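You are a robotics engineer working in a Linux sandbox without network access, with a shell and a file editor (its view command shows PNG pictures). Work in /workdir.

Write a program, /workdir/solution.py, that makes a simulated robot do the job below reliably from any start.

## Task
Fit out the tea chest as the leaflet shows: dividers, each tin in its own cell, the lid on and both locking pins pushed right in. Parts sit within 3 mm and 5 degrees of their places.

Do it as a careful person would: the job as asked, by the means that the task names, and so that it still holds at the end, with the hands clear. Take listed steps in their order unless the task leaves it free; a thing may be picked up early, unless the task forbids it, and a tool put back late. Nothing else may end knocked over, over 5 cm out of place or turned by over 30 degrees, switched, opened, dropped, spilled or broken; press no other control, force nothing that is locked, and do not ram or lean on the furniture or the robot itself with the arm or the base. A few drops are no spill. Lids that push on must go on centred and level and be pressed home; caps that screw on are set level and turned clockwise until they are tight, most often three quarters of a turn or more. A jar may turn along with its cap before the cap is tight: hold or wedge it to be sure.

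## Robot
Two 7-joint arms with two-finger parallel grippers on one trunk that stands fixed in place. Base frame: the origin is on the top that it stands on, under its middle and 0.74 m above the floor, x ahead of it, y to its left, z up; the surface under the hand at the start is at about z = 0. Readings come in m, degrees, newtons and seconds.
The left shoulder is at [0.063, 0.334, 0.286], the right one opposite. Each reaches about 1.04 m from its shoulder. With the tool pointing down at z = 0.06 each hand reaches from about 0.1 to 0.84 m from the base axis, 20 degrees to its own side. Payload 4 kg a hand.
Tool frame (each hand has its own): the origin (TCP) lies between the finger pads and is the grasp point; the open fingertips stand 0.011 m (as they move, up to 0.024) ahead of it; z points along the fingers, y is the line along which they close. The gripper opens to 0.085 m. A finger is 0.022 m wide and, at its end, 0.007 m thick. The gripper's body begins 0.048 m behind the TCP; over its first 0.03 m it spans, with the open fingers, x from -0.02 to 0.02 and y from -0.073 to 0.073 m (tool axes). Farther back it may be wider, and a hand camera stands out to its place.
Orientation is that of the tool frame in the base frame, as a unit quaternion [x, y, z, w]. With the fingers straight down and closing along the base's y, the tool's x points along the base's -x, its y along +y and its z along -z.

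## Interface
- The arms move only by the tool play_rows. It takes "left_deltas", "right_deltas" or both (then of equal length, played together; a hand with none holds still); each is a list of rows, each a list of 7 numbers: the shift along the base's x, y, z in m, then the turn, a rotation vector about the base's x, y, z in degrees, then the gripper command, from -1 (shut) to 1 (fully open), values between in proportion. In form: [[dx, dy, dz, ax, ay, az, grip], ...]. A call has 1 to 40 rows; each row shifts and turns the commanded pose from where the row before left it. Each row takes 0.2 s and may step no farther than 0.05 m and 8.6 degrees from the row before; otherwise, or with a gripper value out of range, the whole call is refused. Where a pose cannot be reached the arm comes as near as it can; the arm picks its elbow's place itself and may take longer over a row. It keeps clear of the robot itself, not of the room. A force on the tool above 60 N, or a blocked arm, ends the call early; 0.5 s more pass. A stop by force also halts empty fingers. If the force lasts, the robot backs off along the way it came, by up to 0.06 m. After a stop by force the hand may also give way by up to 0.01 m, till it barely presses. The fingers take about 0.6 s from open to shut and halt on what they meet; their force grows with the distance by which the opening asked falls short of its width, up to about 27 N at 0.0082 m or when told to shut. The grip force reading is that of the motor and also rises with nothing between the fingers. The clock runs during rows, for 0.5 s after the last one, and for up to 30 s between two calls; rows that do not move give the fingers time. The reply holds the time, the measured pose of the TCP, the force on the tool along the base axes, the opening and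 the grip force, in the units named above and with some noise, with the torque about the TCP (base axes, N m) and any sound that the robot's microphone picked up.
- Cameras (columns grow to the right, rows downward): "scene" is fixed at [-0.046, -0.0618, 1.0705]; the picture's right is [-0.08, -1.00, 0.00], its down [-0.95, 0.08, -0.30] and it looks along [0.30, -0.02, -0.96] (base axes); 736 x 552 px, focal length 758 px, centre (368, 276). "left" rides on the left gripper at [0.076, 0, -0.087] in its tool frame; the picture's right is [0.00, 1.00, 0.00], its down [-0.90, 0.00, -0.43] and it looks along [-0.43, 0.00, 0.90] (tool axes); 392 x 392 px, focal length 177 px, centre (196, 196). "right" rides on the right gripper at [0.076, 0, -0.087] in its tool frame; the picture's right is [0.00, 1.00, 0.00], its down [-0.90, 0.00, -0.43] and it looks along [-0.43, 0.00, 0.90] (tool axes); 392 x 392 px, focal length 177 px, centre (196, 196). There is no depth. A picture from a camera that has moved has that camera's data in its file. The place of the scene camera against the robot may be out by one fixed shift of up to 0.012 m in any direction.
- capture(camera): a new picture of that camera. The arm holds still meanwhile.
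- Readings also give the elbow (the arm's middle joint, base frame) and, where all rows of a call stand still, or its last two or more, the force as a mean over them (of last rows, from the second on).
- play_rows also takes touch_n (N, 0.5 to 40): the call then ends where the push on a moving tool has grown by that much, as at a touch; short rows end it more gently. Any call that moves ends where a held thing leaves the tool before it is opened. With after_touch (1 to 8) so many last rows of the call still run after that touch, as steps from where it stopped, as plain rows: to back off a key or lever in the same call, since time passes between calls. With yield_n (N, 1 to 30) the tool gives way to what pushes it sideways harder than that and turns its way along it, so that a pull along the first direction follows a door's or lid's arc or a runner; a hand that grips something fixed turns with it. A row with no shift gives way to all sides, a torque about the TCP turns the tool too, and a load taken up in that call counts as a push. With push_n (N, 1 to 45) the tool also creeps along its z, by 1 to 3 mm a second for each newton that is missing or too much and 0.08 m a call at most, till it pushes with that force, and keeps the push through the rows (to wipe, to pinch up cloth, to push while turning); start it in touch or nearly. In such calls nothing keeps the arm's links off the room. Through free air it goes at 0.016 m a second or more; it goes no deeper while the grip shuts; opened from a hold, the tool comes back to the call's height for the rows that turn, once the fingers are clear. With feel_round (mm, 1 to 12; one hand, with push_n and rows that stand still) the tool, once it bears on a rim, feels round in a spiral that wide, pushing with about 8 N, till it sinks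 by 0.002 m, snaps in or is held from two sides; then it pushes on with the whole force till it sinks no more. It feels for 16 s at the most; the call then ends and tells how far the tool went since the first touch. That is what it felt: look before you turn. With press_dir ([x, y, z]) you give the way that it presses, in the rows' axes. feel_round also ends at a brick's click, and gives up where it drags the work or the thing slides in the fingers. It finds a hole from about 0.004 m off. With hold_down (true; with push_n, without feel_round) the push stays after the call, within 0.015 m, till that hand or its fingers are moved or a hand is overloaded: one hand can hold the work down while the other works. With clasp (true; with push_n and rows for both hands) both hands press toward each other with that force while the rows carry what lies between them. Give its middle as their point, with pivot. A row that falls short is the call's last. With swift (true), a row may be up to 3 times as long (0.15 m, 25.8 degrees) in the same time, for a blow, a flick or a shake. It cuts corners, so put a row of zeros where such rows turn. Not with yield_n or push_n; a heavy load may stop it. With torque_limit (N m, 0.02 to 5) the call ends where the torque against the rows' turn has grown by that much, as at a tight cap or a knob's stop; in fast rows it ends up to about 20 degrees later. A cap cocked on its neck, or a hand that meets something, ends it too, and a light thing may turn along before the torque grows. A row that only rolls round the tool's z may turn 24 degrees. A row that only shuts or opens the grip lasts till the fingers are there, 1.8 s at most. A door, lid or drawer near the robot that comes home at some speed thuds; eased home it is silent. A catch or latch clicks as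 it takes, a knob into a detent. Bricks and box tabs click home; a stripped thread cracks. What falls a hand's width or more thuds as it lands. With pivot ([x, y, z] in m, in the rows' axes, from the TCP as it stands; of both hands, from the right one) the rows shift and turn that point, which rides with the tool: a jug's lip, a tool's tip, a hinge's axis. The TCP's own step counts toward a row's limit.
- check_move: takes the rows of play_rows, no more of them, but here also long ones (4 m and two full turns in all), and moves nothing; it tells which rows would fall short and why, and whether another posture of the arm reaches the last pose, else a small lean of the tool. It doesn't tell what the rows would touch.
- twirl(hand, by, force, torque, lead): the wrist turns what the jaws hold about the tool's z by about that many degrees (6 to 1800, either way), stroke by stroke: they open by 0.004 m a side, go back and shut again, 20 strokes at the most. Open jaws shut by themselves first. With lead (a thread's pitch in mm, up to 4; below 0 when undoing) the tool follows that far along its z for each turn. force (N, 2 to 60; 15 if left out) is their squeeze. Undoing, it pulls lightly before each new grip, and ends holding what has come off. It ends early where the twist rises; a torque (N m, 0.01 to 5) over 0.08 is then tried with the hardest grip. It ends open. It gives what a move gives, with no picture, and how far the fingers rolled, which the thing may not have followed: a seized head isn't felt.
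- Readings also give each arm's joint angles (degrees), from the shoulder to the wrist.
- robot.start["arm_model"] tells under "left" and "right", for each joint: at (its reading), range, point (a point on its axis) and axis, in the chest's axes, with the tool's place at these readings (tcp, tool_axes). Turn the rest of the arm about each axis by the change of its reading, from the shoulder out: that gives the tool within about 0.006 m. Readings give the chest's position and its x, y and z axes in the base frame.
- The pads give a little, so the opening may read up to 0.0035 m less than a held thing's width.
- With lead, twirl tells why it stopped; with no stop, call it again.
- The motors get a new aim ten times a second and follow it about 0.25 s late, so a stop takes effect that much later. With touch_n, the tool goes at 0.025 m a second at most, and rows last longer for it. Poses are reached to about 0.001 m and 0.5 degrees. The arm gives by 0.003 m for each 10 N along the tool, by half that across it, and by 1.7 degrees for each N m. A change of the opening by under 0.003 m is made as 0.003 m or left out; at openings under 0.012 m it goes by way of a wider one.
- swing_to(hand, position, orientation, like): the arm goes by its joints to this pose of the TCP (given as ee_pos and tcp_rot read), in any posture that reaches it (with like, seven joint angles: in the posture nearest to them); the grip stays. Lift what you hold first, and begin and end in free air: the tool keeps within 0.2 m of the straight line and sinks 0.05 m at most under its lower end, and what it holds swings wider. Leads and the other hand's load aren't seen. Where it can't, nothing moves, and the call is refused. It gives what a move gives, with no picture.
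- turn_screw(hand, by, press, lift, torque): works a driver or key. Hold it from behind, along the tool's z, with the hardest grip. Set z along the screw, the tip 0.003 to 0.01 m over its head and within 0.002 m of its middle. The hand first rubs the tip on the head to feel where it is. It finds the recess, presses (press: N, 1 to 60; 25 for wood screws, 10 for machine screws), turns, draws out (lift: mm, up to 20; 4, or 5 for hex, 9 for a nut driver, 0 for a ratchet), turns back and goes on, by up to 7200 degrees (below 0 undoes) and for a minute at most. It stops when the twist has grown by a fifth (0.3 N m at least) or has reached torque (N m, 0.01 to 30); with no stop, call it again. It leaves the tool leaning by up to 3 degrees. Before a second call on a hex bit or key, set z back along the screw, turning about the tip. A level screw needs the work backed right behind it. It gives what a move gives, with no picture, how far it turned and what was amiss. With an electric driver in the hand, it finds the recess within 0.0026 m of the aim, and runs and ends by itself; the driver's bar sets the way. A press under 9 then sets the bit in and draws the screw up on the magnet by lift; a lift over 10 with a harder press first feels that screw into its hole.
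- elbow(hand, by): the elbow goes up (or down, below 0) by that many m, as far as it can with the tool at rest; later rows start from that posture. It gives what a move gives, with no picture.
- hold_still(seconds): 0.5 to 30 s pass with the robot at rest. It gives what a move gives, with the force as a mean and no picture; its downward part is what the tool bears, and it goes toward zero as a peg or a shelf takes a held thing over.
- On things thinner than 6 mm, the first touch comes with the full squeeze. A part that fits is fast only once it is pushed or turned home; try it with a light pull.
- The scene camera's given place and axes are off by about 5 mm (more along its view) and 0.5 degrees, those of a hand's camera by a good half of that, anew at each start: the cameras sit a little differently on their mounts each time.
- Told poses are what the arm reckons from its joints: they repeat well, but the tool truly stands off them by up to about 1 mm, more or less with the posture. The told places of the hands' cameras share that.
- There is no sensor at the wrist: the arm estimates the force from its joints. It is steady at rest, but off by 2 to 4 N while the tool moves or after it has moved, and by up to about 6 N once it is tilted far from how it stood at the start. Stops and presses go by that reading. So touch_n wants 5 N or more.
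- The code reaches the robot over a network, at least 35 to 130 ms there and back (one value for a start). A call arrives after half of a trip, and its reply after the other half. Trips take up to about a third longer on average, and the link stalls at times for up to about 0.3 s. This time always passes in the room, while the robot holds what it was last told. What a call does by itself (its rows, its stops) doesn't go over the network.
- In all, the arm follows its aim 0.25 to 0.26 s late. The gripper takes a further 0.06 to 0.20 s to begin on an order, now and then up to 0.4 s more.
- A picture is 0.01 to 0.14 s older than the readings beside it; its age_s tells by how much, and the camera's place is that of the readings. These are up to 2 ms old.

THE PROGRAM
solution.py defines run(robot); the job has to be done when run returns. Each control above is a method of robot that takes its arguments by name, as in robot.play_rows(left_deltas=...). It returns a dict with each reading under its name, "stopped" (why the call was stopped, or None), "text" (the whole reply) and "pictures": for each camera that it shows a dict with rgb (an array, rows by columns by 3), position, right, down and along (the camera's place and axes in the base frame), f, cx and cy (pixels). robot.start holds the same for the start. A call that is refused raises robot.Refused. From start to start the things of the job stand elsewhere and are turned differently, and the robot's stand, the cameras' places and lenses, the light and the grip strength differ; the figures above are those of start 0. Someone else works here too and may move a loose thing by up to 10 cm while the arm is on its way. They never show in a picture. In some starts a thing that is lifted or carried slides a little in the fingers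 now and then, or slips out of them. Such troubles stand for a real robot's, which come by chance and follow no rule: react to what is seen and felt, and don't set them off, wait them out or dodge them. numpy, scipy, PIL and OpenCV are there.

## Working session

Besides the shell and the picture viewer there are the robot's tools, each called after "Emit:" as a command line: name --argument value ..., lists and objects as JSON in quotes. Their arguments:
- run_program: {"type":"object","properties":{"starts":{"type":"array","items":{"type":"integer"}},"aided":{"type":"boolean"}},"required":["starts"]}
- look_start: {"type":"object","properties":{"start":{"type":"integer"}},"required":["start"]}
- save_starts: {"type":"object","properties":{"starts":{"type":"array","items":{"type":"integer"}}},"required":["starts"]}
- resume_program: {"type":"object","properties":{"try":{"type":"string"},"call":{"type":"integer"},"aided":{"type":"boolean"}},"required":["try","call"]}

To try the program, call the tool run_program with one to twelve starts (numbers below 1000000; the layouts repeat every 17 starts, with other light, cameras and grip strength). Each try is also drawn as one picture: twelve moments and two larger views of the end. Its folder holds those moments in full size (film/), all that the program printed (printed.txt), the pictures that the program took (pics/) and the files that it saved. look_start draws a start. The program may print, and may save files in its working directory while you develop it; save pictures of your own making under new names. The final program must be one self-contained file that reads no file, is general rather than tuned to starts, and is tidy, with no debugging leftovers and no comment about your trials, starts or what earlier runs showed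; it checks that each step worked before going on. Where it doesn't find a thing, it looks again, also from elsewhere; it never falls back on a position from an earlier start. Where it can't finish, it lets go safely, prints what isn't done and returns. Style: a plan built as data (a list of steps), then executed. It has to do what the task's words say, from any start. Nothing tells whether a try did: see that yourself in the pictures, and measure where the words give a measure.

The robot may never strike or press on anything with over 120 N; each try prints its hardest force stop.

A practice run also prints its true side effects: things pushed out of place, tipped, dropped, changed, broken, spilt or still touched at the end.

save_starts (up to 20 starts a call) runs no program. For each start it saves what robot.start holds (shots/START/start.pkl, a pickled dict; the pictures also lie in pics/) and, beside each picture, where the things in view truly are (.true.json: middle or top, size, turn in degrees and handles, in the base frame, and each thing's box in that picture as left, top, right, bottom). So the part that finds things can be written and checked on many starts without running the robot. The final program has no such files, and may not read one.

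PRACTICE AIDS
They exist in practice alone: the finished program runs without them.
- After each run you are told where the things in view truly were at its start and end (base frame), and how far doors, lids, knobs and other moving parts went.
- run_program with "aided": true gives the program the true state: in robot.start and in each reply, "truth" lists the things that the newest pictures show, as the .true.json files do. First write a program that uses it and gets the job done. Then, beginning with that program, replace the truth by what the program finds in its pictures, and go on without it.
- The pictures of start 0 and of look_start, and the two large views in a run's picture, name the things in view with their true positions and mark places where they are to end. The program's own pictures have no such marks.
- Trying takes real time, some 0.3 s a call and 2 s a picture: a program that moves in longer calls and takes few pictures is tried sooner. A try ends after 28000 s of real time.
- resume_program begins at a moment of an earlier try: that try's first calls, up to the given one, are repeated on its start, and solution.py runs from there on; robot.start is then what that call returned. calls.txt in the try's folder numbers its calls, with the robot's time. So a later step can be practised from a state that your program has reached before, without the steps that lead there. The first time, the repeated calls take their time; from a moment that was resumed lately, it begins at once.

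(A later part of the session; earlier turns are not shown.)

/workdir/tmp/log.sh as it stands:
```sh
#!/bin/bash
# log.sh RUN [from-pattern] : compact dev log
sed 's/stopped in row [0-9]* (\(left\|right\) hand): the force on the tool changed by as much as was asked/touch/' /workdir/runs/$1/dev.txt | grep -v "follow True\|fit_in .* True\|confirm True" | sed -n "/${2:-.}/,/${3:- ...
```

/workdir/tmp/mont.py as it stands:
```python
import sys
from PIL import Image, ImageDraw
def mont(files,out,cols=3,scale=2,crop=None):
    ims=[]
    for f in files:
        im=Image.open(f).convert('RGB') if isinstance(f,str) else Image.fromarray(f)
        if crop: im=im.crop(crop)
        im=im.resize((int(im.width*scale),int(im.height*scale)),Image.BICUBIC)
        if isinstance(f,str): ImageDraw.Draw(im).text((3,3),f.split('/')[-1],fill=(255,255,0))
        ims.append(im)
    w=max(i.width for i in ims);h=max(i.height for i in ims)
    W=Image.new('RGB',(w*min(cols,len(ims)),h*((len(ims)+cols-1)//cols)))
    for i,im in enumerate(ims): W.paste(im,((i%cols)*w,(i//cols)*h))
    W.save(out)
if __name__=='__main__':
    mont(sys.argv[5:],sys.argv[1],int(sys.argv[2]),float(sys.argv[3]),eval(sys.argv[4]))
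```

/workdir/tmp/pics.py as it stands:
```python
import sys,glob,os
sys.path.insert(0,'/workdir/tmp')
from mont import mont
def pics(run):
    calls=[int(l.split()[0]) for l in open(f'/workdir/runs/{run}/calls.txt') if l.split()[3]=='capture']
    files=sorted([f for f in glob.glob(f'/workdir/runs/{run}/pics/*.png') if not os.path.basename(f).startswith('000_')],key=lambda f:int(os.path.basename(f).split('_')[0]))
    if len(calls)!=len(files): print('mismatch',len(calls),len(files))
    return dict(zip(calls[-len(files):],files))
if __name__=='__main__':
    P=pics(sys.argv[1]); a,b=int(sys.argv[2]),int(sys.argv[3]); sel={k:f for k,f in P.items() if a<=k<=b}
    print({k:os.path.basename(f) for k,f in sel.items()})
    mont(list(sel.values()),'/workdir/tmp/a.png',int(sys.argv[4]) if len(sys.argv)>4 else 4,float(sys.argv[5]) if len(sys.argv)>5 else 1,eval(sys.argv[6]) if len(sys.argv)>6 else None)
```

Emit:
run_program --starts '[1,2,3,4,6,8,13,15]' --aided true

```text
start 1: the program ran to its end; ended at 3004 s after 1907 calls; force stops 0; side effects: none; picture: runs/013_start1/film.png
truly, at the start (base frame, m): long divider middle [0.235, -0.213, 0.029], turned -87.0 degrees; short divider middle [0.325, -0.209, 0.029], turned -87.0 degrees; long divider middle [0.28, -0.211, 0.029], turned -87.0 degrees; short divider middle [0.37, -0.207, 0.029], turned -87.0 degrees; red tea tin middle [0.452, -0.373, 0.041], turned -111.0 degrees; blue tea tin middle [0.321, 0.226, 0.041], turned -86.0 degrees; yellow tea tin middle [0.332, -0.352, 0.041], turned -87.0 degrees; green tea tin middle [0.204, 0.25, 0.037], turned 21.0 degrees; black tea tin middle [0.252, -0.356, 0.041], turned -87.0 degrees; orange tea tin middle [0.249, 0.327, 0.041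], turned -86.0 degrees; purple tea tin middle [0.459, 0.211, 0.041], turned 12.0 degrees; white tea tin middle [0.163, 0.35, 0.032], turned 152.0 degrees; pink tea tin middle [0.397, 0.185, 0.037], turned -58.0 degrees; chest lid middle [0.382, 0.375, 0.044], turned -86.0 degrees; locking pin middle [0.423, -0.172, 0.019], turned 93.0 degrees; locking pin middle [0.426, -0.23, 0.019], turned -87.0 degrees
truly, at the end (base frame, m): chest lid middle [0.346, 0.023, 0.083], turned -91.0 degrees; locking pin middle [0.374, -0.092, 0.006], turned -54.0 degrees; locking pin middle [0.344, 0.139, 0.006], turned 87.0 degrees
Not done: right pin
calls 1906 t 3004 cpu 117 rss 427 real 2752

start 2: the program ran to its end; ended at 4648 s after 2674 calls; force stops 0; side effects: none; picture: runs/013_start2/film.png
truly, at the start (base frame, m): long divider middle [0.267, -0.139, 0.029], turned -98.0 degrees; short divider middle [0.356, -0.151, 0.029], turned -98.0 degrees; long divider middle [0.312, -0.145, 0.029], turned -98.0 degrees; short divider middle [0.401, -0.157, 0.029], turned -98.0 degrees; red tea tin middle [0.494, -0.37, 0.019], turned 84.0 degrees; blue tea tin middle [0.318, 0.286, 0.041], turned -12.0 degrees; yellow tea tin middle [0.356, -0.347, 0.038], turned 131.0 degrees; green tea tin middle [0.158, 0.295, 0.032], turned 44.0 degrees; black tea tin middle [0.194, -0.266, 0.036], turned -147.0 degrees; orange tea tin middle [0.259, 0.401, 0.041], turned -2.0 degrees; purple tea tin middle [0.468, 0.281, 0.041], turned -88.0 degrees; white tea tin middle [0.255, 0.498, 0.041], turned 84.0 degrees; pink tea tin middle [0.403, 0.28, 0.041], turned -88.0 degrees; chest lid middle [0.424, 0.46, 0.044], turned -70.0 degrees; locking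 pin middle [0.46, -0.133, 0.019], turned 82.0 degrees; locking pin middle [0.452, -0.191, 0.019], turned -98.0 degrees
truly, at the end (base frame, m): chest lid middle [0.339, 0.07, 0.075], turned -90.0 degrees; locking pin middle [0.459, -0.133, 0.019], turned 82.0 degrees; locking pin middle [0.339, 0.165, 0.048], turned 91.0 degrees
Not done: right pin, left pin
calls 2673 t 4648 cpu 299 rss 337 real 4220

start 3: the program ran to its end; ended at 1502 s after 973 calls; force stops 0; side effects: none; picture: runs/013_start3/film.png
truly, at the start (base frame, m): long divider middle [0.27, -0.424, 0.029], turned -91.0 degrees; short divider middle [0.36, -0.427, 0.029], turned -91.0 degrees; long divider middle [0.315, -0.426, 0.029], turned -91.0 degrees; short divider middle [0.405, -0.428, 0.029], turned -91.0 degrees; red tea tin middle [0.436, -0.571, 0.041], turned -91.0 degrees; blue tea tin middle [0.324, 0.005, 0.041], turned -90.0 degrees; yellow tea tin middle [0.338, -0.592, 0.041], turned -73.0 degrees; green tea tin middle [0.231, 0.042, 0.041], turned -90.0 degrees; black tea tin middle [0.059, -0.512, 0.032], turned -38.0 degrees; orange tea tin middle [0.09, 0.02, 0.032], turned 120.0 degrees; purple tea tin middle [0.476, 0.005, 0.041], turned -94.0 degrees; pink tea tin middle [0.389, 0.005, 0.041], turned -90.0 degrees; chest lid middle [0.394, 0.15, 0.044], turned -90.0 degrees; locking pin middle [0.46, -0.397, 0.019], turned 89.0 degrees; locking pin middle [0.459, -0.455, 0.019], turned -91.0 degrees; cruet stand middle [0.617, -0.56, 0.043], turned -77.0 degrees
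truly, at the end (base frame, m): chest lid middle [0.334, -0.173, 0.075], turned -90.0 degrees; locking pin middle [0.334, -0.269, 0.048], turned -90.0 degrees
The tea chest is fitted out.
calls 973 t 1502 cpu 58 rss 302 real 1382

start 4: the program ran to its end; ended at 1549 s after 819 calls; force stops 0; side effects: none; picture: runs/013_start4/film.png
truly, at the start (base frame, m): long divider middle [0.186, -0.259, 0.029], turned -87.0 degrees; short divider middle [0.276, -0.255, 0.029], turned -87.0 degrees; long divider middle [0.231, -0.257, 0.029], turned -87.0 degrees; short divider middle [0.321, -0.252, 0.029], turned -87.0 degrees; red tea tin middle [0.389, -0.397, 0.041], turned -60.0 degrees; blue tea tin middle [0.259, 0.158, 0.041], turned 28.0 degrees; yellow tea tin middle [0.283, -0.397, 0.041], turned -87.0 degrees; green tea tin middle [0.083, 0.163, 0.032], turned -160.0 degrees; black tea tin middle [0.136, -0.409, 0.036], turned 20.0 degrees; orange tea tin middle [0.154, 0.277, 0.036], turned -159.0 degrees; purple tea tin middle [0.417, 0.13, 0.041], turned -146.0 degrees; white tea tin middle [0.046, 0.232, 0.032], turned -71.0 degrees; pink tea tin middle [0.339, 0.155, 0.041], turned -90.0 degrees; chest lid middle [0.344, 0.3, 0.044], turned -90.0 degrees; locking pin middle [0.374, -0.218, 0.019], turned 93.0 degrees; locking pin middle [0.377, -0.276, 0.019], turned -87.0 degrees
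truly, at the end (base frame, m): long divider middle [0.262, -0.025, 0.03], turned -90.0 degrees; short divider middle [0.284, -0.052, 0.03], turned -180.0 degrees; long divider middle [0.307, -0.025, 0.03], turned -90.0 degrees; short divider middle [0.285, 0.002, 0.03], turned -180.0 degrees; red tea tin middle [0.33, 0.031, 0.042], turned 90.0 degrees; blue tea tin middle [0.329, -0.025, 0.042], turned -90.0 degrees; yellow tea tin middle [0.33, -0.079, 0.042], turned -90.0 degrees; green tea tin middle [0.285, 0.031, 0.042], turned 90.0 degrees; black tea tin middle [0.145, -0.476, 0.019], turned -19.0 degrees; orange tea tin middle [0.284, -0.08, 0.042], turned -91.0 degrees; purple tea tin middle [0.417, 0.13, 0.041], turned -146.0 degrees; white tea tin middle [0.046, 0.232, 0.032], turned -71.0 degrees; pink tea tin middle [0.339, 0.155, 0.041], turned -90.0 degrees; chest lid middle [0.344, 0.3, 0.044], turned -90.0 degrees; locking pin middle [0.374, -0.218, 0.019], turned 93.0 degrees; locking pin middle [0.377, -0.276, 0.019], turned -87.0 degrees
Not done: black tin, purple tin, pink tin, white tin, lid, left pin, right pin
calls 819 t 1549 cpu 166 rss 321 real 1397

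start 6: the program ran to its end; ended at 2613 s after 1743 calls; force stops 0; side effects: none; picture: runs/013_start6/film.png
truly, at the start (base frame, m): long divider middle [0.236, -0.125, 0.029], turned -86.0 degrees; short divider middle [0.325, -0.119, 0.029], turned -86.0 degrees; long divider middle [0.281, -0.122, 0.029], turned -86.0 degrees; short divider middle [0.37, -0.117, 0.029], turned -86.0 degrees; red tea tin middle [0.464, -0.31, 0.037], turned -74.0 degrees; blue tea tin middle [0.294, 0.308, 0.041], turned -171.0 degrees; yellow tea tin middle [0.334, -0.262, 0.041], turned -86.0 degrees; green tea tin middle [0.167, 0.291, 0.019], turned 109.0 degrees; black tea tin middle [0.232, -0.262, 0.041], turned 114.0 degrees; orange tea tin middle [0.21, 0.407, 0.038], turned 25.0 degrees; purple tea tin middle [0.461, 0.286, 0.041], turned 31.0 degrees; white tea tin middle [0.24, 0.594, 0.032], turned 59.0 degrees; pink tea tin middle [0.389, 0.305, 0.041], turned -90.0 degrees; chest lid middle [0.397, 0.537, 0.044], turned -96.0 degrees; locking pin middle [0.423, -0.081, 0.019], turned 94.0 degrees; locking pin middle [0.427, -0.139, 0.019], turned -86.0 degrees
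truly, at the end (base frame, m): chest lid middle [0.332, 0.109, 0.075], turned -89.0 degrees; locking pin middle [0.331, 0.205, 0.048], turned 90.0 degrees
Not done: right pin, left pin
calls 1740 t 2613 cpu 113 rss 299 real 2414

start 8: the program ran to its end; ended at 1353 s after 740 calls; force stops 0; side effects: none; picture: runs/013_start8/film.png
truly, at the start (base frame, m): long divider middle [0.163, -0.311, 0.029], turned -92.0 degrees; short divider middle [0.253, -0.314, 0.029], turned -92.0 degrees; long divider middle [0.208, -0.312, 0.029], turned -92.0 degrees; short divider middle [0.298, -0.315, 0.029], turned -92.0 degrees; red tea tin middle [0.363, -0.399, 0.041], turned 33.0 degrees; blue tea tin middle [0.224, 0.105, 0.041], turned -90.0 degrees; yellow tea tin middle [0.22, -0.491, 0.041], turned -88.0 degrees; green tea tin middle [0.146, 0.126, 0.041], turned -169.0 degrees; black tea tin middle [0.156, -0.438, 0.041], turned -146.0 degrees; orange tea tin middle [0.068, 0.221, 0.019], turned -80.0 degrees; purple tea tin middle [0.405, 0.112, 0.034], turned -70.0 degrees; white tea tin middle [0.001, 0.211, 0.032], turned -22.0 degrees; pink tea tin middle [0.294, 0.047, 0.035], turned 179.0 degrees; chest lid middle [0.294, 0.25, 0.044], turned -90.0 degrees; locking pin middle [0.354, -0.285, 0.019], turned 88.0 degrees; locking pin middle [0.352, -0.343, 0.019], turned -92.0 degrees
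truly, at the end (base frame, m): long divider middle [0.257, -0.075, 0.03], turned 90.0 degrees; short divider middle [0.234, -0.047, 0.03], turned -180.0 degrees; long divider middle [0.211, -0.075, 0.03], turned -90.0 degrees; short divider middle [0.234, -0.103, 0.03], turned 180.0 degrees; red tea tin middle [0.279, -0.019, 0.042], turned -90.0 degrees; blue tea tin middle [0.278, -0.075, 0.042], turned 90.0 degrees; yellow tea tin middle [0.278, -0.13, 0.042], turned -91.0 degrees; green tea tin middle [0.233, -0.021, 0.042], turned 91.0 degrees; black tea tin middle [0.156, -0.439, 0.041], turned -146.0 degrees; orange tea tin middle [0.065, 0.22, 0.019], turned -80.0 degrees; purple tea tin middle [0.405, 0.112, 0.034], turned -70.0 degrees; white tea tin middle [-0.004, 0.213, 0.032], turned -17.0 degrees; pink tea tin middle [0.294, 0.047, 0.035], turned 179.0 degrees; chest lid middle [0.294, 0.25, 0.044], turned -90.0 degrees; locking pin middle [0.354, -0.285, 0.019], turned 88.0 degrees; locking pin middle [0.352, -0.343, 0.019], turned -92.0 degrees
Not done: orange tin, black tin, purple tin, pink tin, white tin, lid, left pin, right pin
calls 740 t 1353 cpu 79 rss 320 real 1177

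start 13: the program ran to its end; ended at 1543 s after 1002 calls; force stops 0; side effects: none; picture: runs/013_start13/film.png
truly, at the start (base frame, m): long divider middle [0.25, -0.197, 0.029], turned -90.0 degrees; short divider middle [0.34, -0.196, 0.029], turned -90.0 degrees; long divider middle [0.295, -0.196, 0.029], turned -90.0 degrees; short divider middle [0.385, -0.196, 0.029], turned -90.0 degrees; red tea tin middle [0.408, -0.365, 0.041], turned -57.0 degrees; blue tea tin middle [0.318, 0.233, 0.041], turned -32.0 degrees; yellow tea tin middle [0.321, -0.35, 0.041], turned -83.0 degrees; green tea tin middle [0.203, 0.233, 0.019], turned -61.0 degrees; black tea tin middle [0.113, -0.209, 0.032], turned 55.0 degrees; orange tea tin middle [0.133, 0.247, 0.032], turned 64.0 degrees; purple tea tin middle [0.466, 0.155, 0.024], turned 92.0 degrees; white tea tin middle [0.262, 0.422, 0.041], turned -163.0 degrees; pink tea tin middle [0.41, 0.242, 0.041], turned -91.0 degrees; chest lid middle [0.418, 0.387, 0.044], turned -91.0 degrees; locking pin middle [0.44, -0.164, 0.019], turned 90.0 degrees; locking pin middle [0.44, -0.222, 0.019], turned -90.0 degrees
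truly, at the end (base frame, m): chest lid middle [0.333, 0.025, 0.075], turned -90.0 degrees; locking pin middle [0.333, -0.07, 0.048], turned -91.0 degrees; locking pin middle [0.333, 0.121, 0.048], turned 90.0 degrees
The tea chest is fitted out.
calls 1002 t 1543 cpu 58 rss 300 real 1427

start 15: the program ran to its end; ended at 2358 s after 1578 calls; force stops 0; side effects: none; picture: runs/013_start15/film.png
truly, at the start (base frame, m): long divider middle [0.218, -0.375, 0.029], turned -86.0 degrees; short divider middle [0.307, -0.369, 0.029], turned -86.0 degrees; long divider middle [0.263, -0.372, 0.029], turned -86.0 degrees; short divider middle [0.352, -0.366, 0.029], turned -86.0 degrees; red tea tin middle [0.448, -0.59, 0.019], turned -144.0 degrees; blue tea tin middle [0.275, 0.045, 0.041], turned -91.0 degrees; yellow tea tin middle [0.344, -0.518, 0.041], turned 90.0 degrees; green tea tin middle [0.133, 0.097, 0.019], turned -124.0 degrees; black tea tin middle [0.069, -0.438, 0.032], turned 50.0 degrees; orange tea tin middle [0.101, 0.146, 0.032], turned -128.0 degrees; purple tea tin middle [0.405, 0.042, 0.041], turned -91.0 degrees; white tea tin middle [0.166, 0.341, 0.032], turned 2.0 degrees; pink tea tin middle [0.34, 0.043, 0.041], turned -91.0 degrees; chest lid middle [0.348, 0.188, 0.044], turned -91.0 degrees; locking pin middle [0.405, -0.33, 0.019], turned 94.0 degrees; locking pin middle [0.409, -0.388, 0.019], turned -86.0 degrees
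truly, at the end (base frame, m): chest lid middle [0.284, -0.151, 0.075], turned -90.0 degrees; locking pin middle [0.284, -0.247, 0.048], turned -90.0 degrees; locking pin middle [0.285, -0.054, 0.048], turned 90.0 degrees
The tea chest is fitted out.
calls 1577 t 2358 cpu 97 rss 308 real 2240
```

```bash
cd /workdir; for s in 1 2 3 4 6 8 13 15; do echo "== $s"; grep -E "PRINT|RECOVER|PRESS|SOUND|left the tool|REFUSED|NONE|confirm False|stroke False|Traceback" runs/013_start$s/dev.txt | sed 's/^\[[0-9]* [0-9]*s c[0-9]*\] *//' | sed 's/part-goal.*//; s/\[.*//' | cut -c1-90 | sort | uniq -c | sort -rn | head -14; done
```

```text
== 1
     30 stroke False 
      5 confirm False
      3 choose NONE
      3 RECOVER Slipped('it slipped out of the fingers')
      3 RECOVER Setback('the chest is not to be seen')
      2 RECOVER Setback('the fingertips did not find what it lies on')
      2 PRINT right pin: the chest is not to be seen
      2 PRINT left pin: the fingertips did not find what it lies on
      2 PRINT front long divider: it slipped out of the fingers
      1 stop: stopped in row 4 (right hand): the held thing left the tool 
      1 stop: stopped (right hand): the held thing left the tool 
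      1 stop: stopped (left hand): the held thing left the tool 
      1 SOUND 
      1 REFUSED swing_to it found no way there; nothing moved
== 2
     52 stroke False 
     16 choose NONE
      6 RECOVER Setback('the chest is not to be seen')
      4 PRINT right pin: no grip reaches it
      3 confirm False
      3 RECOVER Setback('it does not go in')
      3 PRINT green tin: the chest is not to be seen
      2 stop: stopped in row 4 (left hand): the held thing left the tool 
      2 RECOVER Slipped('it slipped out of the fingers')
      2 RECOVER Setback('it is no longer where it was')
      2 PRINT purple tin: the chest is not to be seen
      2 PRINT blue tin: it does not go in
      1 SOUND 
      1 REFUSED swing_to it found no way there; nothing moved
== 3
      2 stroke False 
      1 PRINT The tea chest is fitted out.
== 4
      8 choose NONE
      3 PRINT black tin: no grip reaches it
      2 RECOVER Slipped('it slipped out of the fingers')
      2 RECOVER Setback('the left hand fell short of its aim')
      2 PRINT black tin: the left hand fell short of its aim
      1 stop: stopped in row 5 (right hand): the held thing left the tool 
      1 stop: stopped (right hand): the held thing left the tool 
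      1 SOUND 
      1 PRINT green tin: it slipped out of the fingers
      1 PRINT black tin: it slipped out of the fingers
      1 PRINT Not done: black tin, purple tin, pink tin, white tin, lid, left pin, right pin
== 6
     35 stroke False 
     12 choose NONE
      6 PRINT right pin: no grip reaches it
      3 REFUSED swing_to it found no way there; nothing moved
      2 RECOVER Setback('it does not go in')
      1 confirm False
      1 RECOVER Setback('the fingers shut to 0.0 mm on it')
      1 RECOVER Setback('the chest is not to be seen')
      1 PRINT right pin: it does not go in
      1 PRINT left pin: the fingers shut to 0.0 mm on it
      1 PRINT left pin: it does not go in
      1 PRINT black tin: the chest is not to be seen
      1 PRINT Not done: right pin, left pin
== 8
      5 RECOVER Setback('it is no longer where it was')
      5 PRINT orange tin: it is no longer where it was
      2 RECOVER Setback('the right arm finds no way there')
      2 PRINT orange tin: the right arm finds no way there
      1 choose NONE
      1 PRINT Not done: orange tin, black tin, purple tin, pink tin, white tin, lid, left pin, rig
== 13
      1 PRINT The tea chest is fitted out.
== 15
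     32 stroke False 
      1 REFUSED swing_to it found no way there; nothing moved
      1 RECOVER Setback('the right arm finds no way there')
      1 RECOVER Setback('the left arm finds no way there')
      1 RECOVER Setback('it does not go in')
      1 PRINT right pin: the left arm finds no way there
      1 PRINT left pin: it does not go in
      1 PRINT black tin: the right arm finds no way there
      1 PRINT The tea chest is fitted out.
      1 PRESS
```

```bash
cd /workdir && W=190 tmp/log.sh 013_start1 "=====" "= lid" | grep -v "survey\|shortfall" | head -150
```

```text
[68 132s c24] ===== back long divider
[72 159s c24] locate [ 282.6 -211.6   29.2] y92.8 t7.2 2 views merit 0.34 | truth d=[ 2.6 -0.6  0.2] y-87.0 t0
[72 159s c24] choose left cost 0.3 tilts 7/0 w5 open23 drop0 home=True [356.4  25.2  30. ] y90.0 t0.0
[93 189s c25] picked gap 4.3 held-nominal [-0.3 -1.2 -0.2] | truth d=[ 1.1 -1.9  1.1] y-87.0 t6
[109 210s c26]   inspect 2 views d(tool) [-1.1 -1.1  0.2] [-0.3 -0.4 -0. ] sup 0.36 | truth d=[ 2.  -1.5  0.8] y-90.0 t1
[114 217s c26]    stop: touch [356.1  22.6  58.5] F [0.6, 1.5, 2.2] touch 7
[115 219s c26]   stroke True part-goal [0.4 0.3 0.1] F [-1.4  2.8 11.1] gap 4.3
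[122 229s c26] ===== front long divider
[129 242s c27] locate [ 236.5 -212.9   29.4] y92.4 t0.0 2 views merit 0.35 | truth d=[0.5 0.1 0.4] y-87.0 t0
[129 242s c27] choose left cost 0.2 tilts 0/0 w5 open23 drop0 home=True [314.   22.6  30. ] y89.6 t0.0
[150 271s c27] picked gap 4.7 held-nominal [-0.4 -0.3 -0.1] | truth d=[ 0.4 -0.5  2. ] y-87.0 t1
[151 273s c27]    stop: stopped (left hand): the held thing left the tool [308.  -59.6 156.7] F [-0.5, -0.5, 2.3] touch None
[151 273s c27] RECOVER Slipped('it slipped out of the fingers')
[152 274s c27] PRINT front long divider: it slipped out of the fingers
[159 293s c28] locate [ 300.1 -141.4   53.3] y92.0 t18.0 3 views merit 0.39 | truth d=[0.1 0.6 0.3] y-88.0 t18
[159 293s c28] choose right cost 1.4 tilts 3/15 w5 open23 drop0 home=True [314.   22.6  30. ] y-90.4 t0.0
[177 316s c28]    stop: stopped in row 4 (right hand): the held thing left the tool [ 299.8 -144.2  177.3] F [1.1, 0.5, 0.6] touch None
[177 316s c28] RECOVER Slipped('it slipped out of the fingers')
[178 317s c28] PRINT front long divider: it slipped out of the fingers
[183 322s c29] locate [ 298.4 -150.4   40.4] y93.6 t8.0 2 views merit 0.52 | truth d=[-0.6  1.6 -0.6] y-86.0 t7
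[183 322s c29] choose right cost 2.6 tilts 8/0 w5 open23 drop0 home=True [314.   22.6  30. ] y89.6 t0.0
[198 348s c30] picked gap 4.7 held-nominal [ 0.5 -0.8 -0.3] | truth d=[ 0.2  1.7 -1.2] y-86.0 t7
[212 365s c30]   inspect 2 views d(tool) [-0.   0.3  2.1] [ 0.1 -0.1  0.2] sup 0.52 | truth d=[-0.4  1.2 -2.9] y-90.0 t3
[217 370s c30]    stop: touch [312.6  25.1 108. ] F [-0.3, 0.5, 2.1] touch 7
[217 370s c30]   stroke False part-goal [ 1.   0.2 42.6] F [-0.3  0.5  2.1] gap 4.3
[222 379s c30]   inspect 2 views d(tool) [ 0.6 -0.3 -0.6] [-0.1  2.7 -0.1] sup 0.48 | truth d=[ 0.1  1.7 -3.1] y-90.0 t2
[227 384s c30]    stop: touch [312.   24.1  88.5] F [-0.7, 2.0, 1.1] touch 7
[228 388s c30]   stroke True part-goal [ 0.1 -0.  -2.5] F [-0.9 -1.   5.9] gap 4.3
[236 401s c31] ===== left short divider
[240 408s c31] locate [ 326.6 -208.8   28.8] y92.6 t0.0 2 views merit 0.37 | truth d=[ 0.6  0.2 -0.2] y-87.0 t0
[240 408s c31] choose left cost 0.2 tilts 0/0 w5 open23 drop0 home=True [333.4  52.3  30. ] y-0.0 t0.0
[260 436s c31] picked gap 4.3 held-nominal [ 0.2  0.3 -0.4] | truth d=[-0.5 -0.8 -0.5] y-88.0 t1
[278 470s c32]   inspect 2 views d(tool) [-1.6 -1.  -0.5] [-0.3  0.3 -0.5] sup 0.34 | truth d=[ 1.1 -0.4 -0.9] y180.0 t0
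[283 475s c32]    stop: touch [329.7  52.  101.2] F [-0.1, 1.1, 1.7] touch 7
[283 475s c32]   stroke False part-goal [ 0.1  0.4 43.3] F [-0.1  1.1  1.7] gap 4.3
[294 496s c33]   inspect 2 views d(tool) [ 1.  -0.5 -0.6] [-0.2  6.2  0. ] sup 0.33 | truth d=[ 1.  -1.1  0.1] y179.0 t7
[299 501s c33]    stop: touch [329.4  51.8  95.8] F [0.9, 0.9, 1.6] touch 7
[299 501s c33]   stroke False part-goal [ 2.  -0.1 38.9] F [0.9 0.9 1.6] gap 4.3
[301 502s c33]   inspect 1 views d(tool) [ 5.6  0.1 -8.1] [ 0.1 10.7  0.4] sup 0.36 | truth d=[-4.5 -0.9  6.5] y179.0 t11
[306 507s c33]    stop: touch [330.5  51.6  98.8] F [-0.3, -0.9, 2.4] touch 7
[306 507s c33]   stroke False part-goal [ 0.6 -0.2 49.1] F [-0.3 -0.9  2.4] gap 4.3
[308 508s c33]   inspect 1 views d(tool) [ 0.1 -0.2  1.1] [0.1 0.9 0.2] sup 0.41 | truth d=[-5.8 -1.5  4.1] y179.0 t3
[313 513s c33]    stop: touch [331.2  52.6  96. ] F [-0.2, 0.0, 2.0] touch 7
[313 513s c33]   stroke False part-goal [-0.1 -0.  45.3] F [-0.2  0.   2. ] gap 4.3
[315 514s c33]   inspect 1 views d(tool) [-0.6 -0.2 -1.8] [ 0.  -1.6  0. ] sup 0.39 | truth d=[-5.5 -1.5  5.6] y179.0 t7
[320 518s c33]    stop: touch [333.1  52.3  95.7] F [1.0, 0.0, 0.5] touch 7
[320 518s c33]   stroke False part-goal [ 1.1 -0.3 46.8] F [1.  0.  0.5] gap 4.3
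[322 520s c33]   inspect 1 views d(tool) [-0.  -0.   0.4] [ 0.  -3.3  0.1] sup 0.34 | truth d=[-6.  -1.4  4.9] y180.0 t8
[327 525s c33]    stop: touch [330.6  52.2  81.6] F [1.5, 0.3, 2.2] touch 7
[327 525s c33]   stroke False part-goal [-2.  -0.6 32.3] F [1.5 0.3 2.2] gap 4.3
[334 539s c34]   inspect 2 views d(tool) [-5.4 -0.2  4.3] [ -0.3 -15.   -0. ] sup 0.31 | truth d=[ 0.7 -1.5  1.1] y179.0 t17
[339 547s c34]    stop: touch [333.3  53.7  58.7] F [-0.6, -0.2, 3.6] touch 7
[340 548s c34]    stop: touch [333.2  53.6  58.6] F [-0.8, -0.3, 3.6] touch 16
[340 548s c34]   stroke False part-goal [0.6 0.5 5.5] F [-0.8 -0.3  3.6] gap 4.3
[342 551s c34]   inspect 1 views d(tool) [ 2.3  0.2 -2.4] [0.1 2.  0.2] sup 0.41 | truth d=[-3.7 -2.1  8.2] y179.0 t1
[347 558s c34]    stop: touch [334.   53.2  59. ] F [0.8, 0.4, 1.2] touch 7
[348 559s c34]    stop: touch [333.   53.2  58.2] F [-0.1, 0.1, 1.5] touch 16
[348 559s c34]   stroke False part-goal [-0.8 -0.7  7.5] F [-0.1  0.1  1.5] gap 4.3
[350 562s c34]   inspect 1 views d(tool) [ 1.   0.  -4.1] [-0.   1.2  0.4] sup 0.39 | truth d=[-4.2 -2.1 11.2] y179.0 t0
[355 568s c34]    stop: touch [336.7  52.8  58. ] F [-0.1, 0.0, 2.7] touch 7
[356 570s c34]    stop: touch [336.6  53.7  57.8] F [-1.1, 1.0, 3.2] touch 16
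[356 570s c34]   stroke False part-goal [ 2.5 -0.3 11.1] F [-1.1  1.   3.2] gap 4.7
[358 572s c34]   inspect 1 views d(tool) [ 0.7 -0.2 -2.2] [-0.   1.4  0.1] sup 0.40 | truth d=[-4.8 -2.  13. ] y180.0 t0
[363 578s c34]    stop: touch [339.7  53.7  57.9] F [0.7, -0.5, 3.1] touch 7
[364 580s c34]    stop: touch [339.4  53.7  57.8] F [0.1, 0.9, 2.3] touch 16
[364 580s c34]   stroke False part-goal [ 1.6  0.6 13.3] F [0.1 0.9 2.3] gap 4.7
[366 582s c34]   inspect 1 views d(tool) [-0.  -0.1  0.4] [-0.   0.3 -0. ] sup 0.40 | truth d=[-4.9 -1.6 12.5] y180.0 t1
[371 587s c34]    stop: touch [341.5  55.9  89.2] F [-1.7, -1.1, 2.3] touch 7
[371 587s c34]   stroke False part-goal [ 0.6  1.7 44.3] F [-1.7 -1.1  2.3] gap 4.7
[373 588s c34]   inspect 1 views d(tool) [ 0.1 -0.2  2.5] [ 0.  -1.  -0.1] sup 0.45 | truth d=[-5.3 -1.5  9.9] y179.0 t1
[378 594s c34]    stop: touch [345.6  53.8  57.7] F [0.2, 0.5, 3.3] touch 7
[379 596s c34]    stop: touch [345.5  54.   57.7] F [-0.4, 0.4, 1.1] touch 16
[379 596s c34]   stroke False part-goal [ 1.1 -1.9 10.2] F [-0.4  0.4  1.1] gap 4.7
[380 598s c34] RECOVER Setback('it does not go in')
[383 606s c34]   inspect 1 views d(tool) [ 0.2 -0.2  0.4] [ 0.1  2.7 -0.3] sup 0.47 | truth d=[ 2.3 -4.4 10.3] y-87.0 t0
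[388 613s c34]    stop: touch [ 324.7 -207.4   56.6] F [1.5, 0.4, 2.0] touch 8
[391 617s c34] put_down [ 327.2 -208.9   38.7] y92.5 t0.3 | truth d=[ 1.2 -4.9  9.7] y-87.0 t1
[392 618s c34] PRINT left short divider: it does not go in
[399 634s c35] locate [ 325.3 -203.    25.4] y92.5 t0.0 2 views merit 0.51 | truth d=[-0.7  1.  -3.6] y-87.0 t1
[399 634s c35] choose right cost 0.7 tilts 0/0 w5 open23 drop0 home=True [342.2  53.8  30. ] y-1.1 t0.0
[417 660s c35] picked gap 4.3 held-nominal [-0.7  0.2 -0. ] | truth d=[-0.7  0.7 -0.9] y-87.0 t1
[434 693s c36]   inspect 2 views d(tool) [ 1.4 -0.4  1.4] [-0.1 -0.6 -0. ] sup 0.44 | truth d=[-0.3 -0.3 -1.7] y179.0 t0
[439 700s c36]    stop: touch [349.6  54.   57.3] F [-2.0, 0.7, 3.5] touch 7
[440 701s c36]   stroke True part-goal [-0.2  0.2 -1.8] F [-3.2 -0.3  7. ] gap 4.3
[448 715s c36] ===== right short divider
[452 723s c36] locate [ 372.  -207.    31.6] y92.6 t0.0 2 views merit 0.47 | truth d=[ 1.  -0.   2.6] y-87.0 t0
[452 723s c36] choose left cost 0.2 tilts 0/0 w5 open23 drop0 home=True [346.9  -1.1  30. ] y-1.1 t0.0
[472 751s c37] picked gap 4.7 held-nominal [-0.2  0.5 -0.3] | truth d=[-0.8  0.7  4.1] y-88.0 t4
[492 784s c37]   inspect 2 views d(tool) [-0.2 -0.2  4.6] [-0.1 -0.1 -0.1] sup 0.34 | truth d=[ 0.7 -0.  -0.5] y178.0 t1
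[497 789s c37]    stop: touch [344.8  -1.5 104.1] F [-0.9, -0.8, 1.2] touch 7
[497 789s c37]   stroke False part-goal [ 0.6  0.4 41.3] F [-0.9 -0.8  1.2] gap 4.7
[508 810s c38]   inspect 2 views d(tool) [ 1.1 -0.6 -0.5] [-0.2  7.9 -0.2] sup 0.33 | truth d=[ 0.6 -0.6 -0.9] y178.0 t8
[513 815s c38]    stop: touch [342.1  -0.7 103.9] F [0.3, 0.1, 1.2] touch 7
[513 815s c38]   stroke False part-goal [ 1.1 -0.4 41.7] F [0.3 0.1 1.2] gap 4.3
[515 816s c38]   inspect 1 views d(tool) [ 3.8 -0.7 -9.5] [ 0.   7.4 -0.1] sup 0.35 | truth d=[-2.8 -0.8  7.5] y178.0 t6
[520 822s c38]    stop: touch [342.6  -0.1 105.1] F [3.5, -0.7, 3.2] touch 7
[520 822s c38]   stroke False part-goal [-0.1  1.  51.8] F [ 3.5 -0.7  3.2] gap 4.7
[522 822s c38]   inspect 1 views d(tool) [ 2.1  0.  -5.6] [-0.   0.1  0.4] sup 0.32 | truth d=[-7.7 -1.  11.8] y178.0 t1
[523 824s c38]    stop: touch [342.7  -0.8 104.8] F [0.9, -0.5, 2.4] touch 10
[523 824s c38] RECOVER Setback('the left hand met something')
[527 831s c38]   inspect 1 views d(tool) [ 0.4 -0.7  0.8] [-0.1 -1.2 -0.2] sup 0.34 | truth d=[ 1.1 -7.  11. ] y-88.0 t1
[532 838s c38]    stop: touch [ 370.  -204.4   59.1] F [1.2, 1.2, 3.2] touch 8
[535 842s c38] put_down [ 372.1 -207.    39.8] y92.4 t0.7 | truth d=[ 1.1 -8.  10.8] y-88.0 t0
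[536 843s c38] PRINT right short divider: the left hand met something
[543 858s c39] locate [ 371.4 -199.1   28.8] y92.2 t0.0 2 views merit 0.45 | truth d=[ 0.4 -0.1 -0.2] y-88.0 t0
[543 858s c39] choose right cost 0.3 tilts 0/0 w5 open23 drop0 home=True [343.1  -2.1  30. ] y-1.3 t0.0
[561 885s c39] picked gap 4.3 held-nominal [0.3 0.2 0.1] | truth d=[-0.5 -0.1  0.3] y-87.0 t1
[582 929s c40]   inspect 2 views d(tool) [0.7 0.  2.2] [-0.  -0.5  0.3] sup 0.45 | truth d=[-1.  -0.2 -2. ] y178.0 t0
[587 936s c40]    stop: touch [347.3  -0.6  57.9] F [-2.1, -1.3, 3.8] touch 7
[588 937s c40]   stroke True part-goal [ 0.3 -0.2 -2.1] F [-3.  -1.9  7.2] gap 4.7
[596 950s c40] ===== red tin
[600 959s c40] locate [ 453.3 -372.9   40.4] y69.0 t0.0 2 views merit 0.51 | truth d=[ 0.3  0.1 -0.6] y-111.0 t0
[600 959s c40] choose right cost 0.3 tilts 0/0 w37 open55 drop0 home=True [393.4  80.8  41.5] y-91.1 t0.0
[619 984s c41] picked gap 36.7 held-nominal [ 0.4  1.  -0.2] | truth d=[-0.7  0.6 -0.8] y-111.0 t0
[630 1004s c41]   inspect 1 views d(tool) [-0.4  0.2  1.6] [0.1 0.  0. ] sup 0.44 | truth d=[1.2 0.4 0.1] y89.0 t0
[635 1011s c41]    stop: touch [393.   81.4  83.5] F [-1.0, -0.5, 4.0] touch 7
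[636 1012s c41]   stroke True part-goal [0.2 0.8 0. ] F [-2.1 -1.1  9.3] gap 36.7
[643 1022s c41] ===== yellow tin
[648 1031s c41] locate [ 332.7 -352.4   40. ] y91.7 t0.0 2 views merit 0.54 | truth d=[-0.3 -0.4 -1. ] y-87.0 t0
[648 1031s c42] choose right cost 0.8 tilts 0/0 w37 open55 drop0 home=True [391.5 -29.3  41.5] y89.0 t0.0
[664 1054s c42] picked gap 36.7 held-nominal [ 0.  -1.5  1.1] | truth d=[ 1.3 -1.   1.5] y-87.0 t0
[675 1065s c42]   inspect 1 views d(tool) [ 1.   0.6 -1.3] [ 0.1 -0.1  0.1] sup 0.47 | truth d=[ 1.  -1.7  2.4] y-91.0 t0
[680 1072s c42]    stop: touch [391.1 -28.4  81.9] F [-2.4, -0.2, 4.4] touch 7
[681 1073s c42]   stroke True part-goal [ 0.7 -0.4  2.7] F [-5.  -2.3 16.2] gap 36.7
[688 1084s c42] confirm False
[692 1091s c43] locate [390.8 -27.7  40.6] y88.9 t0.0 2 views merit 0.35 | truth d=[-0.2  0.3 -1.4] y-91.0 t0
[692 1091s c43] ===== blue tin
[698 1104s c43] locate [323.7 225.5  42.2] y95.9 t7.9 2 views merit 0.37 | truth d=[ 2.7 -0.5  1.2] y-86.0 t0
[698 1104s c43] choose right cost 0.4 tilts 8/0 w37 open55 drop0 home=True [392.1  26.   41.5] y-91.0 t0.0
[719 1131s c43] picked gap 37.1 held-nominal [ 0.4 -0.2  0.6] | truth d=[ 0.3 -0.3  0.3] y-82.0 t1
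[730 1148s c44]   inspect 1 views d(tool) [-5.6 -0.4  6.2] [-0.   3.  -0.1] sup 0.30 | truth d=[ 0.3  6.6 -5.3] y89.0 t6
[735 1154s c44]    stop: touch [392.4  18.6 120.3] F [-0.6, 1.1, 3.1] touch 7
[735 1154s c44]   stroke False part-goal [ 0.5 -0.1 33.5] F [-0.6  1.1  3.1] gap 37.1
[746 1175s c44]   inspect 2 views d(tool) [ 6.3 -0.3 -6.5] [ 0.1  2.9 -0.1] sup 0.30 | truth d=[-0.   0.4  0.6] y89.0 t4
[751 1182s c44]    stop: touch [391.3  23.   81.8] F [-2.0, -0.2, 3.5] touch 7
[752 1183s c44]   stroke True part-goal [-0.3 -0.   1.2] F [-4.  -2.5 12.8] gap 37.1
[759 1192s c44] confirm False
[766 1214s c46] locate [390.8  24.5  39.9] y90.5 t0.0 3 views merit 0.29 | truth d=[-1.2 -1.5 -2.1] y89.0 t0
[766 1214s c46] ===== green tin
[770 1226s c46] locate [203.  251.4  38. ] y23.5 t15.2 2 views merit 0.39 | truth d=[-1.   1.4  1. ] y21.0 t14
[770 1226s c47] choose right cost 2.1 tilts 16/15 w47 open65 drop0 home=True [348.2  82.   41.5] y88.9 t0.0
[791 1255s c47] picked gap 47.2 held-nominal [ 0.1  0.1 -0.9] | truth d=[-0.4  1.5  0.5] y22.0 t14
[803 1270s c47]   inspect 1 views d(tool) [2.8 0.1 0.7] [-0.  -0.9  0.1] sup 0.37 | truth d=[ 1.2  0.3 -0.2] y89.0 t2
[808 1277s c47]   stroke True part-goal [0.6 0.8 0.2] F [-1.9  0.2  6.5] gap 47.2
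[815 1288s c47] ===== orange tin
[822 1302s c48] locate [249.8 326.2  36.3] y92.3 t0.0 2 views merit 0.31 | truth d=[ 0.8 -0.8 -4.7] y-86.0 t0
[822 1302s c48] choose right cost 0.3 tilts 0/0 w47 open65 drop0 home=True [346.3 -28.5  41.5] y-91.1 t0.0
[844 1336s c48] picked gap 47.2 held-nominal [-0.4 -0.2 -0.4] | truth d=[-0.1 -0.2 -4.5] y-87.0 t0
[856 1356s c49]   inspect 1 views d(tool) [ 1.1 -0.2  3.5] [-0.  -0.5 -0. ] sup 0.51 | truth d=[-1.4  0.8  1. ] y89.0 t1
[861 1363s c49]    stop: touch [348.1 -28.4  85.3] F [-1.2, 0.2, 3.2] touch 7
```

```bash
cd /workdir && for s in 1 2 3 4 6 8 13 15; do echo "== $s"; grep -E "calibrate|find_chest" runs/013_start$s/dev.txt | cut -c1-150; grep "follow" runs/013_start$s/dev.txt | head -16 | sed 's/.*chest //; s/ t0.0//; s/ *0\. *\]/]/' | tr '\n' ' '; echo; done
```

```text
== 1
[10 12s c2] find_chest chest [332.6  22.2   0. ] y0.3 t0.0
[28 52s c4] calibrate left [ 0.4 -3.7  3.2] [-0.61, 0.12, 0.69] chest [336.5  23.2   0. ] y-0.1 t0.0
[57 117s c5] calibrate right [1.3 1.6 2.5] [-0.0, 0.26, 0.25] chest [334.3  25.4   0. ] y-0.1 t0.0
[339.3  21.4] y0.3 [336.4  25.7] y-0.0 [333.9  25.2] y-0.0 [335.5  22.8] y-0.2 [335.3  22.6] y0.0 [336.5  22.5] y-0.4 [334.3  25.3] y-0.2 [334.8  25.3] y-0.2 [335.   25.2] y-0.2 [333.4  24.8] y-0.0 [331.8  23.5] y-0.1 [331.5  23.2] y-0.1 [331.3  22.9] y-0.1 [331.2  23.1] y-0.1 [332.8  23.7] y-0.6 [333.   23.4] y-0.6 
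== 2
[9 9s c2] find_chest chest [330.4  78.2   0. ] y-0.5 t0.0
[25 42s c3] calibrate left [-2.9  2.7 -5.5] [-0.11, 0.16, -0.47] chest [332.9  74.9   0. ] y0.0 t0.0
[56 112s c4] calibrate right [-0.1  2.9  6.5] [1.6, 0.48, -1.01] chest [333.9  74.6   0. ] y0.9 t0.0
[328.6  75.6] y-0.1 [334.3  75.1] y-0.4 [333.2  75.4] y0.3 [332.8  75.2] y0.0 [332.8  75.1] y0.0 [333.3  76.1] y0.2 [333.1  76.3] y0.3 [333.1  76.3] y0.3 [333.1  77.2] y-0.0 [333.1  77.8] y0.0 [332.9  77.6] y0.1 [333.2  77.3] y-0.1 [334.3  78.2] y-0.5 [332.5  76.3] y1.0 [333.6  76.] y0.3 [333.9  76.4] y-0.1 
== 3
[9 8s c2] find_chest chest [ 334.7 -174.7    0. ] y-0.3 t0.0
[29 44s c4] calibrate left [-2.8 -0.7  5.8] [0.15, 0.24, 0.05] chest [ 334.3 -175.7    0. ] y0.0 t0.0
[57 99s c5] calibrate right [1.  0.8 1.8] [0.05, 0.28, 0.2] chest [ 334.1 -175.3    0. ] y-0.1 t0.0
[ 334.7 -174.7] y-0.3 [ 331.6 -176.3] y-0.1 [ 334.5 -175.1] y0.0 [ 334.3 -175.] y0.1 [ 334.3 -175.] y-0.0 [ 334.  -175.2] y-0.0 [ 333.9 -175.2] y-0.1 [ 333.8 -175.3] y-0.2 [ 333.7 -175.1] y-0.0 [ 334.  -174.9] y-0.1 [ 333.9 -175.2] y-0.1 [ 333.8 -175.7] y-0.1 [ 334.  -175.3] y-0.0 [ 334.1 -175.4] y-0.0 [ 334.2 -175.8] y0.0 [ 333.9 -175.6] y-0.1 
== 4
[10 11s c2] find_chest chest [287.6 -24.3   0. ] y-0.1 t0.0
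[26 43s c4] calibrate left [-0.3 -2.   1.7] [0.26, 0.02, 0.1] chest [283.4 -25.3   0. ] y-0.1 t0.0
[55 101s c6] calibrate right [ 1.6 -3.6  2.6] [0.2, -0.37, -0.07] chest [283.8 -25.4   0. ] y-0.1 t0.0
[283.3 -23.9] y-0.1 [285.  -28.6] y-0.7 [283.5 -24.8] y-0.1 [283.5 -25.3] y-0.2 [283.5 -25.5] y-0.2 [283.2 -25.7] y-0.2 [283.3 -25.7] y-0.2 [283.  -25.6] y-0.1 [283.1 -25.7] y-0.2 [283.6 -25.3] y-0.2 [283.3 -25.6] y-0.2 [283.5 -25.6] y-0.1 [283.7 -25.8] y-0.1 [283.4 -25.5] y-0.1 [283.6 -25.4] y-0.1 [284.1 -25.8] y-0.2 
== 6
[10 12s c2] find_chest chest [334.3 124.4   0. ] y-0.1 t0.0
[26 47s c3] calibrate left [ 1.1 -1.4 -1.5] [-0.14, 0.04, -0.13] chest [333.5 125.3   0. ] y-0.0 t0.0
[56 123s c5] calibrate right [ 0.7 -3.4 -4.6] [-0.27, 0.11, -0.19] chest [334.  126.1   0. ] y-0.0 t0.0
[332.3 126.6] y-0.1 [337.2 124.2] y-0.2 [334.  126.9] y0.0 [333.5 125.5] y-0.1 [333.4 125.5] y0.0 [333.7 125.3] y0.0 [333.  125.6] y0.1 [332.9 125.5] y0.2 [333.4 125.4] y-0.1 [333.2 125.7] y0.0 [333.3 125.8] y0.1 [332.9 125.4] y0.2 [332.7 125.5] y0.1 [332.8 125.8] y0.1 [332.4 125.6] y-0.1 [332.8 126.3] y-0.1 
== 8
[9 8s c2] find_chest chest [233.3 -75.7   0. ] y-0.1 t0.0
[28 48s c3] calibrate left [-1.1 -0.3  0.5] [-0.03, 0.19, -0.01] chest [233.4 -75.7   0. ] y-0.0 t0.0
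[56 106s c4] calibrate right [ 2.  -1.8 -2.3] [0.03, -0.22, 0.18] chest [233.7 -74.9   0. ] y0.0 t0.0
[233.4 -75.8] y-0.0 [232.5 -76.8] y0.2 [233.3 -75.1] y-0.1 [233.3 -75.] y-0.0 [233.3 -75.1] y-0.0 [233.5 -75.4] y-0.0 [233.2 -75.5] y0.0 [233.2 -75.5] y0.1 [233.6 -75.2] y-0.1 [233.3 -75.5] y0.0 [233.3 -75.7] y0.0 [233.5 -75.5] y0.0 [233.4 -75.8] y-0.0 [233.3 -75.7] y-0.0 [233.5 -75.3] y0.1 [233.5 -75.4] y0.1 
== 13
[10 12s c2] find_chest chest [333.9  25.6   0. ] y0.1 t0.0
[28 48s c3] calibrate left [ 0.1  0.1 -0.9] [-0.17, 0.24, -0.11] chest [333.4  24.5   0. ] y0.1 t0.0
[57 110s c5] calibrate right [-1.4 -0.4  1.6] [0.11, -0.16, 0.02] chest [333.7  25.1   0. ] y-0.1 t0.0
[334.1  24.4] y-0.1 [335.2  26.2] y0.1 [333.7  25.] y0.0 [333.5  24.8] y0.1 [333.5  24.8] y0.1 [333.8  24.8] y0.1 [333.1  24.8] y0.1 [333.   24.8] y0.2 [333.8  24.8] y-0.0 [333.7  24.5] y0.2 [333.3  24.7] y0.2 [333.6  24.4] y0.2 [333.7  24.2] y0.1 [333.5  24.6] y0.2 [333.3  24.6] y0.2 [333.8  24.6] y-0.1 
== 15
[9 7s c2] find_chest chest [ 284.6 -123.2    0. ] y-0.2 t0.0
[27 47s c3] calibrate left [-0.8 -1.4  1.2] [-0.09, 0.19, -0.17] chest [ 283.9 -124.9    0. ] y0.0 t0.0
[56 102s c4] calibrate right [ 0.2 -1.  -0.1] [-0.04, 0.08, -0.29] chest [ 282.7 -125.9    0. ] y-0.2 t0.0
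[ 283.8 -124.8] y-0.0 [ 282.8 -126.2] y-0.5 [ 283.  -124.7] y-0.2 [ 284.  -124.9] y0.1 [ 283.9 -124.6] y0.0 [ 283.9 -124.4] y-0.1 [ 284.3 -124.8] y-0.0 [ 284.1 -124.8] y0.0 [ 284.1 -124.7] y-0.0 [ 284.  -124.4] y0.1 [ 284.9 -122.1] y0.6 [ 284.4 -122.2] y0.6 [ 284.4 -121.9] y0.7 [ 284.1 -122.4] y0.7 [ 284.8 -122.4] y0.5 [ 284.4 -122.4] y0.6 
```

```bash
cd /workdir && python3 tmp/pics.py 013_start1 255 302 4 1
```

```text
{262: '299_left.png', 269: '306_left.png', 274: '312_right.png', 285: '323_left.png', 290: '329_right.png', 301: '340_left.png'}
```

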